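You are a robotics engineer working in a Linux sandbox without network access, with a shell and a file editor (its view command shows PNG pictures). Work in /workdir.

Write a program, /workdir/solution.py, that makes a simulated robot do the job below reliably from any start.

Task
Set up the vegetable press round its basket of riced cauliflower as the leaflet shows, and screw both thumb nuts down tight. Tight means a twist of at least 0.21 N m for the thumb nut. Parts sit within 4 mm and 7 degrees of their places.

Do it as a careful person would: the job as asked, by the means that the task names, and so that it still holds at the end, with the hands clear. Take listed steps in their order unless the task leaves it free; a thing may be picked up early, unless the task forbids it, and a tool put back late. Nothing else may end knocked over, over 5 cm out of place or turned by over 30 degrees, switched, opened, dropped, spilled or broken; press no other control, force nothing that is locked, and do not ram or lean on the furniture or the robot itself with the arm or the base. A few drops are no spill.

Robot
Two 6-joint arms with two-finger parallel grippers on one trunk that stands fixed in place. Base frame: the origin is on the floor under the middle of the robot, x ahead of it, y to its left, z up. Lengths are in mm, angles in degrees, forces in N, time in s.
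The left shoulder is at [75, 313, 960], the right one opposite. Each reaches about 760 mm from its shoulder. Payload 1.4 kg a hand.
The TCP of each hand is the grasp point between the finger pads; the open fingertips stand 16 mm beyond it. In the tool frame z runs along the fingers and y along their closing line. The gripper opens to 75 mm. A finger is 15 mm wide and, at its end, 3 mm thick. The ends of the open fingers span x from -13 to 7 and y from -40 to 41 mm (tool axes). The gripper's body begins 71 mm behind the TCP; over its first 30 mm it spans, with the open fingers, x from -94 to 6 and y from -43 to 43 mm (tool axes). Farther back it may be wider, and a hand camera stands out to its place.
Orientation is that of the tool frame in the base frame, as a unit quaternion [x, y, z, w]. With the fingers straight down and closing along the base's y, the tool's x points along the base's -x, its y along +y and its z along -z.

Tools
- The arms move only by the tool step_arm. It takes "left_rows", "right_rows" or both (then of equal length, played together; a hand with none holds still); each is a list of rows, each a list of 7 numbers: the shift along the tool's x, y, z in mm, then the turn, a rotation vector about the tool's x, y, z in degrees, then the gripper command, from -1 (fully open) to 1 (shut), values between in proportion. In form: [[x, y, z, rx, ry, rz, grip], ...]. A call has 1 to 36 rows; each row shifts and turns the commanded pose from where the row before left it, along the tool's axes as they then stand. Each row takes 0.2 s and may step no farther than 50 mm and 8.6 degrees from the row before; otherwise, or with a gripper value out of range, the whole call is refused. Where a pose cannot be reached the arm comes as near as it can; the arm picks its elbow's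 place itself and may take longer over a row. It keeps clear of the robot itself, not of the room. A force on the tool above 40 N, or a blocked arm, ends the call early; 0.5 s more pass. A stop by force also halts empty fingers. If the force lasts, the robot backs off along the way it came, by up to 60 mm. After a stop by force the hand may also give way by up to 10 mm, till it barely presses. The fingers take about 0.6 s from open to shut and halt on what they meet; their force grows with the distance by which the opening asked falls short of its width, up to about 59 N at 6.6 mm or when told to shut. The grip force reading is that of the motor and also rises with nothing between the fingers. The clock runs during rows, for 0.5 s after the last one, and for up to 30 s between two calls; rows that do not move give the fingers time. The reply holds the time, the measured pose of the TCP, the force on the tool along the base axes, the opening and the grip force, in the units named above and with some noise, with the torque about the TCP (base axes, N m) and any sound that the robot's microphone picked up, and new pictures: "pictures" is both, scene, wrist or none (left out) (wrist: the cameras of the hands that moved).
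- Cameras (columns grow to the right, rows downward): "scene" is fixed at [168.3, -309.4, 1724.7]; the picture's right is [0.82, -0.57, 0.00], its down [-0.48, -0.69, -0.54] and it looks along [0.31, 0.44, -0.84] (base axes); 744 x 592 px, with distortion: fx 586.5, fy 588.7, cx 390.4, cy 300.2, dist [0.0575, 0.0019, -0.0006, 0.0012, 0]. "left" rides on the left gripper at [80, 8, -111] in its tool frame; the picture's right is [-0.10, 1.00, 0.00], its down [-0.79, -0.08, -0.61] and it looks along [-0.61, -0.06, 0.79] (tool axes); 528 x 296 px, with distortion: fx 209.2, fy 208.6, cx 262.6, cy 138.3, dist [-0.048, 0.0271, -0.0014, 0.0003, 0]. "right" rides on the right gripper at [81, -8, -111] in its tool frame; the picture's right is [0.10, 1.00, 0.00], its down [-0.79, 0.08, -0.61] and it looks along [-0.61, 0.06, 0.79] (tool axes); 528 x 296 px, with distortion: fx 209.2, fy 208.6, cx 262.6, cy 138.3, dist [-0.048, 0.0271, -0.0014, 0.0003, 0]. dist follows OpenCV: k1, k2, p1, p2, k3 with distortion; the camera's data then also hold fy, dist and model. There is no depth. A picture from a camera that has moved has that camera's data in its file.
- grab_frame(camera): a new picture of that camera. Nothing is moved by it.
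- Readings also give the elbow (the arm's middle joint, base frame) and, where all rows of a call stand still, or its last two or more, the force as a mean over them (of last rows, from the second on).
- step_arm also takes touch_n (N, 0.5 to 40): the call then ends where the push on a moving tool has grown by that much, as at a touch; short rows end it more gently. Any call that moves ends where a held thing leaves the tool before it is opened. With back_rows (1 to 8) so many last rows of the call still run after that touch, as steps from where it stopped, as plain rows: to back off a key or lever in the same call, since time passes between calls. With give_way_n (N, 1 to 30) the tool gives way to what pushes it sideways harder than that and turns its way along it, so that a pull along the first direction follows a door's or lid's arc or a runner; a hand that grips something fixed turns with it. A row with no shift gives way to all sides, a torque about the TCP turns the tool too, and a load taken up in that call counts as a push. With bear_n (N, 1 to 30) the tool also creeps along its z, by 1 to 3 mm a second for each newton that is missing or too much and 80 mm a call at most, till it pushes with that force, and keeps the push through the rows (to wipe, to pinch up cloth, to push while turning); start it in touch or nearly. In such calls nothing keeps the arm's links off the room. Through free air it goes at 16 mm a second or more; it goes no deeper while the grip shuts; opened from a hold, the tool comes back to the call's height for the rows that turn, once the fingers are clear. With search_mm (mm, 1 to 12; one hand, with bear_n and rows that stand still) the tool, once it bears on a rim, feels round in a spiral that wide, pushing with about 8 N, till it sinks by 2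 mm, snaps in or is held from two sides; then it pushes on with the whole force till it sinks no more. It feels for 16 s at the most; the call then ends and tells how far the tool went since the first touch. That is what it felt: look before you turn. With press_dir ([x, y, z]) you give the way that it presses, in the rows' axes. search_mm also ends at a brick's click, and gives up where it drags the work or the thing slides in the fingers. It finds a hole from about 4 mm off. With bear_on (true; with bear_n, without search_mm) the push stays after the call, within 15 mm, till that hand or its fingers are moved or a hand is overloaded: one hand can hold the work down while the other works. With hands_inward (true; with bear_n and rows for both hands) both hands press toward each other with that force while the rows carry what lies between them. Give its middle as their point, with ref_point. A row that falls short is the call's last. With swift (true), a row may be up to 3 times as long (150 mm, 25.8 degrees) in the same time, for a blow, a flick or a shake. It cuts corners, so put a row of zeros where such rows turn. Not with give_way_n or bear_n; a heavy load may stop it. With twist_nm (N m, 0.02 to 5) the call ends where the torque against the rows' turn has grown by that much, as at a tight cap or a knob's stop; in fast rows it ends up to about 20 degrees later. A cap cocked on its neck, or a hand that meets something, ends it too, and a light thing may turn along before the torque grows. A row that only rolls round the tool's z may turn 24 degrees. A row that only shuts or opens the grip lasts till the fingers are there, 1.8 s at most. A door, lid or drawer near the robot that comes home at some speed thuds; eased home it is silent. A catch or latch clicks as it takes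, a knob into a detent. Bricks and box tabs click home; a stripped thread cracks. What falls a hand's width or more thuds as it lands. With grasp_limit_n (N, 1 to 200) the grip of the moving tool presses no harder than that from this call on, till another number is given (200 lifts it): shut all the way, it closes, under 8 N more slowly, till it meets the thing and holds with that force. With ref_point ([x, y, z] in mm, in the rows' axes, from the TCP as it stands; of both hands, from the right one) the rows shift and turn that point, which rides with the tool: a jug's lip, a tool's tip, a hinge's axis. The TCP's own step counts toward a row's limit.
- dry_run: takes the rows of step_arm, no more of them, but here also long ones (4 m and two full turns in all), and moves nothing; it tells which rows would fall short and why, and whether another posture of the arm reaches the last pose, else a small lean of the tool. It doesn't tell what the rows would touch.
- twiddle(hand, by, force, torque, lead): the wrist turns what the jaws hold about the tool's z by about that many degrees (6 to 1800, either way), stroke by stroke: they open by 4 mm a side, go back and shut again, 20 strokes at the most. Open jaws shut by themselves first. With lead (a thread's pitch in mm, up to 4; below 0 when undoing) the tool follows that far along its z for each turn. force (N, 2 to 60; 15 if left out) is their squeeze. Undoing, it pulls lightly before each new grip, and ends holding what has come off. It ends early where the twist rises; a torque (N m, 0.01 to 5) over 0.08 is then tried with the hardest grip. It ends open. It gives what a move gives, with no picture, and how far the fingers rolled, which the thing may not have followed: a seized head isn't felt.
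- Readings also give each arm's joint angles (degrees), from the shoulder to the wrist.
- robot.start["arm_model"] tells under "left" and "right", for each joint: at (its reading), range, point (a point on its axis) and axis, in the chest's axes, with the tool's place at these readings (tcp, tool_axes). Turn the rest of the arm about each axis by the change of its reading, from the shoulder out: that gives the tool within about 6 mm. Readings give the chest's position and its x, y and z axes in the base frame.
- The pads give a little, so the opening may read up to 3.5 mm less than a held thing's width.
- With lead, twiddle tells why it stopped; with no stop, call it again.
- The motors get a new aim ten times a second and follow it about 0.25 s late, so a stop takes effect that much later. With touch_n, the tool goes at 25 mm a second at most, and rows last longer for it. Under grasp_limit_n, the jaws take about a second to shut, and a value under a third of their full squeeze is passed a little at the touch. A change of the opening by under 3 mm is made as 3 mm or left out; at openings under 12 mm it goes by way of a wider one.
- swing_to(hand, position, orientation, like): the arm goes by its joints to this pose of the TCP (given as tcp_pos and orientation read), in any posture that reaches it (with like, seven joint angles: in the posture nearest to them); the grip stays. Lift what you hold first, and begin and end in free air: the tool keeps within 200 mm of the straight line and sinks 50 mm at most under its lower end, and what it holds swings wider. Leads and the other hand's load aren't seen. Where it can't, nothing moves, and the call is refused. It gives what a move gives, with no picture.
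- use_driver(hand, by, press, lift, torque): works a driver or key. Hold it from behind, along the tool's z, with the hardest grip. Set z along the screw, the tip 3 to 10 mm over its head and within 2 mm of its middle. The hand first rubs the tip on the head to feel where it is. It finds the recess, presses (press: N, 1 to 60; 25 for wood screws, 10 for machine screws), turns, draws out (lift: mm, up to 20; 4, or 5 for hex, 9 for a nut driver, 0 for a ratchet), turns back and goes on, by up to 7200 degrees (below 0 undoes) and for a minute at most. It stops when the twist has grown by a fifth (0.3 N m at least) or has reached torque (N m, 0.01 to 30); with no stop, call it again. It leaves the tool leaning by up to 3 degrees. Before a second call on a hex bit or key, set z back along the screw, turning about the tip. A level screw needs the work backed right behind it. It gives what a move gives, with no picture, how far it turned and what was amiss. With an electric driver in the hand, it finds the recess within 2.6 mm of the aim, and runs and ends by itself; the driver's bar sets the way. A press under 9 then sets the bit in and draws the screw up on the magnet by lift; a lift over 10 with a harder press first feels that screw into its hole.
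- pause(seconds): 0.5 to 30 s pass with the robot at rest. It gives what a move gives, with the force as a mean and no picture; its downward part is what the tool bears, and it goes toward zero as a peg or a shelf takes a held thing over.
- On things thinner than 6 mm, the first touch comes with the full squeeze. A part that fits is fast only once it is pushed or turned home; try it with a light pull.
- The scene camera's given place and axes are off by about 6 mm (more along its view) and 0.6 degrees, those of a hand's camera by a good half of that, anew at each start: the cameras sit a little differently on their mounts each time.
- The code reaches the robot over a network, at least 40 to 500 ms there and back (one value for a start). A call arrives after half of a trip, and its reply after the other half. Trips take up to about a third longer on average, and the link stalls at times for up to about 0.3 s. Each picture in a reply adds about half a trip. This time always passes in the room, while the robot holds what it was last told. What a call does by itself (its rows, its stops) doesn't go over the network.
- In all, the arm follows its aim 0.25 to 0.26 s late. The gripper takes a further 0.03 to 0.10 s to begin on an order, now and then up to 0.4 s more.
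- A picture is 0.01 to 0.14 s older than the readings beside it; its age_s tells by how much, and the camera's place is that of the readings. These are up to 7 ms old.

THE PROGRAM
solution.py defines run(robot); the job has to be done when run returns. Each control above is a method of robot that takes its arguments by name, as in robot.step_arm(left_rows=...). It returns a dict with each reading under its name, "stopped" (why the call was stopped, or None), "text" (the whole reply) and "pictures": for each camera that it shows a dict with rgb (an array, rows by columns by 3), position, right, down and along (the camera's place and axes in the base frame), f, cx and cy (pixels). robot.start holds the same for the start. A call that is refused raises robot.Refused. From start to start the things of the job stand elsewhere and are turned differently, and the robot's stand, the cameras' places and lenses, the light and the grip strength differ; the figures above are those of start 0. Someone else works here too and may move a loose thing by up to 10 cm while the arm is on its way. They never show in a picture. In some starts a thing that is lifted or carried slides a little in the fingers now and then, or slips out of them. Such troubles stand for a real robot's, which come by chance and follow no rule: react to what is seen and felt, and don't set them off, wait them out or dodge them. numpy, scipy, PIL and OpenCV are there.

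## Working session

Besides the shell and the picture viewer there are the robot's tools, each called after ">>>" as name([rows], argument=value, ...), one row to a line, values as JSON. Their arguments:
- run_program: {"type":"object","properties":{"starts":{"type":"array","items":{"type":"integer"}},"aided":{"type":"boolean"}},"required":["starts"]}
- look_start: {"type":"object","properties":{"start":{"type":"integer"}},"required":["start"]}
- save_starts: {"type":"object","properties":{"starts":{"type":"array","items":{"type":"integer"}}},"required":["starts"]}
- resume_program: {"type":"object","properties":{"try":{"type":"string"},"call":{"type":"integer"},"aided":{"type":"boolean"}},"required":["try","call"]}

Start 0 reads:
time: 0.0
left_tcp_pos: [240.9, 486.4, 970.9]
left_orientation: [-0.002, 1.0, 0.005, -0.003]
left_wrist_force: [-0.3, 0.0, 1.0]
left_wrist_torque: [-0.04, 0.01, 0.0]
left_width: 74.9
left_gripper_force: 0.1
left_joint angles: [-39.4, 4.2, 0.0, 102.4, 73.2, 90.6, -39.2]
left_elbow: [90.9, 325.0, 1223.2]
right_tcp_pos: [267.2, -59.9, 971.4]
right_orientation: [-0.002, 1.0, -0.001, 0.003]
right_wrist_force: [1.1, -0.1, 0.0]
right_wrist_torque: [0.02, -0.01, 0.01]
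right_width: 74.9
right_gripper_force: 0.1
right_joint angles: [43.9, 16.3, 0.0, 87.8, 75.7, 90.3, 43.6]
right_elbow: [128.0, -235.0, 1213.0]
chest position: [-0.0, 0.0, 960.0]
chest axes: [[1.0, -0.0005, 0.0], [0.0005, 1.0, 0.0], [0.0, 0.0, 1.0]]
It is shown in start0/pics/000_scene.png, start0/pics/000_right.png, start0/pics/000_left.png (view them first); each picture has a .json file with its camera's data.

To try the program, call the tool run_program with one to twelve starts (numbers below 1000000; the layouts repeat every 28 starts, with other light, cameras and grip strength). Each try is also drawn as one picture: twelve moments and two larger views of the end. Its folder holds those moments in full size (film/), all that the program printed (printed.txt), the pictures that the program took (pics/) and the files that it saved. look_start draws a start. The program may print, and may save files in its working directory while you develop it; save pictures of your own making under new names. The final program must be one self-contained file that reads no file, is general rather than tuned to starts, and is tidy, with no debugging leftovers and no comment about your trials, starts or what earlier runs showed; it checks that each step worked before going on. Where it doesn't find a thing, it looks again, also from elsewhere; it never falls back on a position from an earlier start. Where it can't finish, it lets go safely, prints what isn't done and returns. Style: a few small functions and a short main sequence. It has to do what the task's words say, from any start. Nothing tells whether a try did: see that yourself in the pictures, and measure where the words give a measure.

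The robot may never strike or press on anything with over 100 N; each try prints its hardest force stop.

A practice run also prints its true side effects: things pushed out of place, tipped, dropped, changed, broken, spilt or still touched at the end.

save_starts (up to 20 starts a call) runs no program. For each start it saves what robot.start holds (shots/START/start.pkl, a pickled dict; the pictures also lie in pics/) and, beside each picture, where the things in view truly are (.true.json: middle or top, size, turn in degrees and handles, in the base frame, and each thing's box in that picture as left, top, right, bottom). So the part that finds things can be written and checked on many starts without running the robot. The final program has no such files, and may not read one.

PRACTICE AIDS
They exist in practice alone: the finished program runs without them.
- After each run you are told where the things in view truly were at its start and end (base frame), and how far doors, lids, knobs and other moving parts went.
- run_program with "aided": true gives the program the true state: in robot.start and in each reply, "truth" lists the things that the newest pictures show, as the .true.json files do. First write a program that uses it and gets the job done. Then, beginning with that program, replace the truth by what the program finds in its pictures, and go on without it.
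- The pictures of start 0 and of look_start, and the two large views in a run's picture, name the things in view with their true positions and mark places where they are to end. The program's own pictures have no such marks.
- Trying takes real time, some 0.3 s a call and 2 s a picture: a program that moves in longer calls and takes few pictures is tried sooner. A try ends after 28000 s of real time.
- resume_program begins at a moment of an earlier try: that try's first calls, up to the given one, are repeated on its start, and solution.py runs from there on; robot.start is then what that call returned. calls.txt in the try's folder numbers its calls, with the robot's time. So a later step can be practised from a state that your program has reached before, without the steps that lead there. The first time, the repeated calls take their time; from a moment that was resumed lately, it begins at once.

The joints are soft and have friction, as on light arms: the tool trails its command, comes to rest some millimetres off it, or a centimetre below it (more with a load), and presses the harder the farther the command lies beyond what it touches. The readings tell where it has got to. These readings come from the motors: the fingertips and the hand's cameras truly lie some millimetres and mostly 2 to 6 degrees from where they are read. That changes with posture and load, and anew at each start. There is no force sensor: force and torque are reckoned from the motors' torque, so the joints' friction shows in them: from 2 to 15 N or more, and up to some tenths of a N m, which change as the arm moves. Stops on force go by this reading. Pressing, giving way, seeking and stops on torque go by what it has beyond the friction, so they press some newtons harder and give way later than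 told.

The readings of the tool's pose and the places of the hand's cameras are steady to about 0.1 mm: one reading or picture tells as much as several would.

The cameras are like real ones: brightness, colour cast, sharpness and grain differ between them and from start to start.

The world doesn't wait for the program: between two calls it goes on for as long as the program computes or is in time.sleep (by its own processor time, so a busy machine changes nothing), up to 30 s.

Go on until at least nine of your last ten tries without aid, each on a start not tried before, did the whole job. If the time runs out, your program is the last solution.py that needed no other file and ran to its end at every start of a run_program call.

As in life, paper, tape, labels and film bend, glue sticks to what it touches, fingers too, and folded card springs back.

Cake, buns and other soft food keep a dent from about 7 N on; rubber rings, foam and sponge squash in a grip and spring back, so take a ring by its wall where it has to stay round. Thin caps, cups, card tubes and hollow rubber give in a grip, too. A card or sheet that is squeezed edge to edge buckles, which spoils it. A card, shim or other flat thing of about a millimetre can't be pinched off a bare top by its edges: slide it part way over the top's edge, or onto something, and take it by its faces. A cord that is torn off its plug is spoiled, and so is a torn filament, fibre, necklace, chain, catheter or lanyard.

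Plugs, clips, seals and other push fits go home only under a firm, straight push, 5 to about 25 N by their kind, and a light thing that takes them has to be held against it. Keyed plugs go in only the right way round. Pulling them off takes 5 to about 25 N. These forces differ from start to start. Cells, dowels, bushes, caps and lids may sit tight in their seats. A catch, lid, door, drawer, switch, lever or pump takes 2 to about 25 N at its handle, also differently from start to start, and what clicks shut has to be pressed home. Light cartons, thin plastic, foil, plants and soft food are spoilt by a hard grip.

```bash
cd /workdir; ls -laR . | head -50; cat start0/pics/*.json; nproc; free -g; python3 -V; pip list 2>/dev/null
```

```text
.:
total 16
drwxr-xr-x  4 agent agent 4096 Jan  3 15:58 .
drwxr-xr-x 22 root  root  4096 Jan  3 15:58 ..
drwxr-xr-x  2 agent agent 4096 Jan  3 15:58 pics
drwxr-xr-x  3 agent agent 4096 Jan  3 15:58 start0

./pics:
total 8
drwxr-xr-x 2 agent agent 4096 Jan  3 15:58 .
drwxr-xr-x 4 agent agent 4096 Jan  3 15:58 ..

./start0:
total 12
drwxr-xr-x 3 agent agent 4096 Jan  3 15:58 .
drwxr-xr-x 4 agent agent 4096 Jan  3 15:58 ..
drwxr-xr-x 2 agent agent 4096 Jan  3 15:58 pics

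./start0/pics:
total 1044
drwxr-xr-x 2 agent agent   4096 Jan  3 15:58 .
drwxr-xr-x 3 agent agent   4096 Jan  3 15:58 ..
-rw-r--r-- 1 agent agent    275 Jan  1  1970 000_left.json
-rw-r--r-- 1 agent agent 211641 Jan  1  1970 000_left.png
-rw-r--r-- 1 agent agent    275 Jan  1  1970 000_right.json
-rw-r--r-- 1 agent agent 223328 Jan  1  1970 000_right.png
-rw-r--r-- 1 agent agent    274 Jan  1  1970 000_scene.json
-rw-r--r-- 1 agent agent 607667 Jan  1  1970 000_scene.png
{"position": [161.8, 493.8, 1081.3], "right": [0.0947, 0.9954, 0.0093], "down": [0.7902, -0.0809, 0.6075], "along": [0.6055, -0.0503, -0.7943], "f": 209.2, "cx": 262.6, "cy": 138.3, "fy": 208.6, "dist": [-0.048, 0.0271, -0.0014, 0.0003, 0], "model": "radial", "age_s": 0.072}{"position": [186.7, -66.9, 1081.2], "right": [-0.1009, 0.9949, -0.0028], "down": [0.7823, 0.0811, 0.6176], "along": [0.6147, 0.0601, -0.7865], "f": 209.2, "cx": 262.6, "cy": 138.3, "fy": 208.6, "dist": [-0.048, 0.0271, -0.0014, 0.0003, 0], "model": "radial", "age_s": 0.092}{"position": [168.3, -309.4, 1724.7], "right": [0.8221, -0.5694, 0.0], "down": [-0.4796, -0.6924, -0.5391], "along": [0.307, 0.4432, -0.8423], "f": 586.5, "cx": 390.4, "cy": 300.2, "fy": 588.7, "dist": [0.0575, 0.0019, -0.0006, 0.0012, 0], "model": "radial", "age_s": 0.103}2
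               total        used        free      shared  buff/cache   available
Mem:               3           0           3           0           0           3
Swap:              0           0           0
Python 3.13.15
```

View /workdir/start0/pics/000_scene.png

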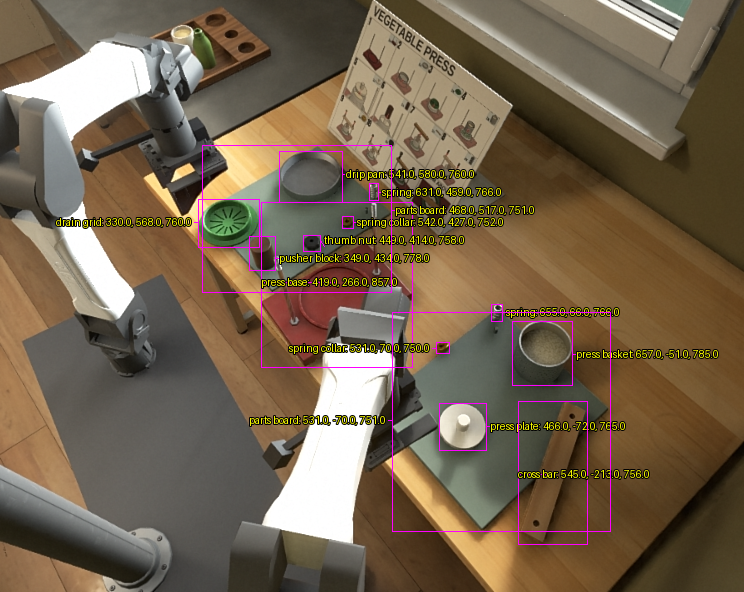

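View /workdir/start0/pics/000_right.png

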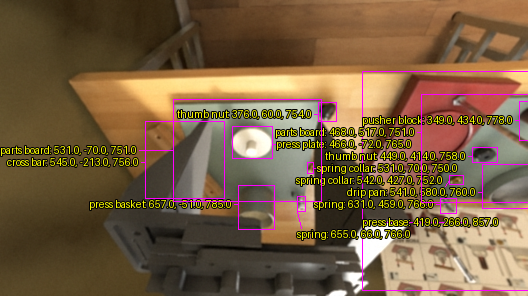

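View /workdir/start0/pics/000_left.png

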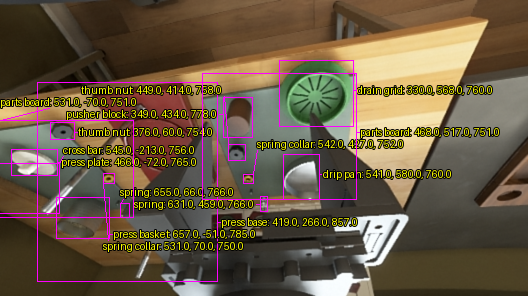

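>>> save_starts(starts=[0,1,2,3,4,5,6,7,8,9,10,11,12,13])

```text
shots/0: start.pkl, pics/000_scene.true.json, pics/000_right.true.json, pics/000_left.true.json
shots/1: start.pkl, pics/000_scene.true.json, pics/000_right.true.json, pics/000_left.true.json
shots/2: start.pkl, pics/000_scene.true.json, pics/000_right.true.json, pics/000_left.true.json
shots/3: start.pkl, pics/000_scene.true.json, pics/000_right.true.json, pics/000_left.true.json
shots/4: start.pkl, pics/000_scene.true.json, pics/000_right.true.json, pics/000_left.true.json
shots/5: start.pkl, pics/000_scene.true.json, pics/000_right.true.json, pics/000_left.true.json
shots/6: start.pkl, pics/000_scene.true.json, pics/000_right.true.json, pics/000_left.true.json
shots/7: start.pkl, pics/000_scene.true.json, pics/000_right.true.json, pics/000_left.true.json
shots/8: start.pkl, pics/000_scene.true.json, pics/000_right.true.json, pics/000_left.true.json
shots/9: start.pkl, pics/000_scene.true.json, pics/000_right.true.json, pics/000_left.true.json
shots/10: start.pkl, pics/000_scene.true.json, pics/000_right.true.json, pics/000_left.true.json
shots/11: start.pkl, pics/000_scene.true.json, pics/000_right.true.json, pics/000_left.true.json
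shots/12: start.pkl, pics/000_scene.true.json, pics/000_right.true.json, pics/000_left.true.json
shots/13: start.pkl, pics/000_scene.true.json, pics/000_right.true.json, pics/000_left.true.json
```

>>> save_starts(starts=[14,15,16,17,18,19,20,21,22,23,24,25,26,27])

```text
shots/14: start.pkl, pics/000_scene.true.json, pics/000_right.true.json, pics/000_left.true.json
shots/15: start.pkl, pics/000_scene.true.json, pics/000_right.true.json, pics/000_left.true.json
shots/16: start.pkl, pics/000_scene.true.json, pics/000_right.true.json, pics/000_left.true.json
shots/17: start.pkl, pics/000_scene.true.json, pics/000_right.true.json, pics/000_left.true.json
shots/18: start.pkl, pics/000_scene.true.json, pics/000_right.true.json, pics/000_left.true.json
shots/19: start.pkl, pics/000_scene.true.json, pics/000_right.true.json, pics/000_left.true.json
shots/20: start.pkl, pics/000_scene.true.json, pics/000_right.true.json, pics/000_left.true.json
shots/21: start.pkl, pics/000_scene.true.json, pics/000_right.true.json, pics/000_left.true.json
shots/22: start.pkl, pics/000_scene.true.json, pics/000_right.true.json, pics/000_left.true.json
shots/23: start.pkl, pics/000_scene.true.json, pics/000_right.true.json, pics/000_left.true.json
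shots/24: start.pkl, pics/000_scene.true.json, pics/000_right.true.json, pics/000_left.true.json
shots/25: start.pkl, pics/000_scene.true.json, pics/000_right.true.json, pics/000_left.true.json
shots/26: start.pkl, pics/000_scene.true.json, pics/000_right.true.json, pics/000_left.true.json
shots/27: start.pkl, pics/000_scene.true.json, pics/000_right.true.json, pics/000_left.true.json
```

```bash
cd /workdir; mkdir -p v; python3 -c "
import pickle,cv2,numpy as np
ims=[pickle.load(open(f'shots/{i}/start.pkl','rb'))['pictures']['scene']['rgb'][:,:,::-1] for i in range(28)]
print([i.shape for i in ims])
cv2.imwrite('v/s0.png',cv2.resize(ims[0],None,fx=2,fy=2,interpolation=cv2.INTER_CUBIC))
cv2.imwrite('v/leaf0.png',cv2.resize(ims[0][0:240,320:530],None,fx=5,fy=5,interpolation=cv2.INTER_CUBIC))
for k in range(0,28,6):
    l=[cv2.resize(i,(744,592)) for i in ims[k:k+6]]
    while len(l)<6:l.append(np.zeros_like(l[0]))
    cv2.imwrite(f'v/m{k}.png',np.vstack([np.hstack(l[:3]),np.hstack(l[3:])]))
"
```

```text
[(592, 744, 3), (592, 744, 3), (592, 744, 3), (592, 744, 3), (592, 744, 3), (592, 744, 3), (592, 744, 3), (592, 744, 3), (592, 744, 3), (592, 744, 3), (592, 744, 3), (592, 744, 3), (592, 744, 3), (592, 744, 3), (592, 744, 3), (592, 744, 3), (592, 744, 3), (592, 744, 3), (592, 744, 3), (592, 744, 3), (592, 744, 3), (592, 744, 3), (592, 744, 3), (592, 744, 3), (592, 744, 3), (592, 744, 3), (592, 744, 3), (592, 744, 3)]
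```

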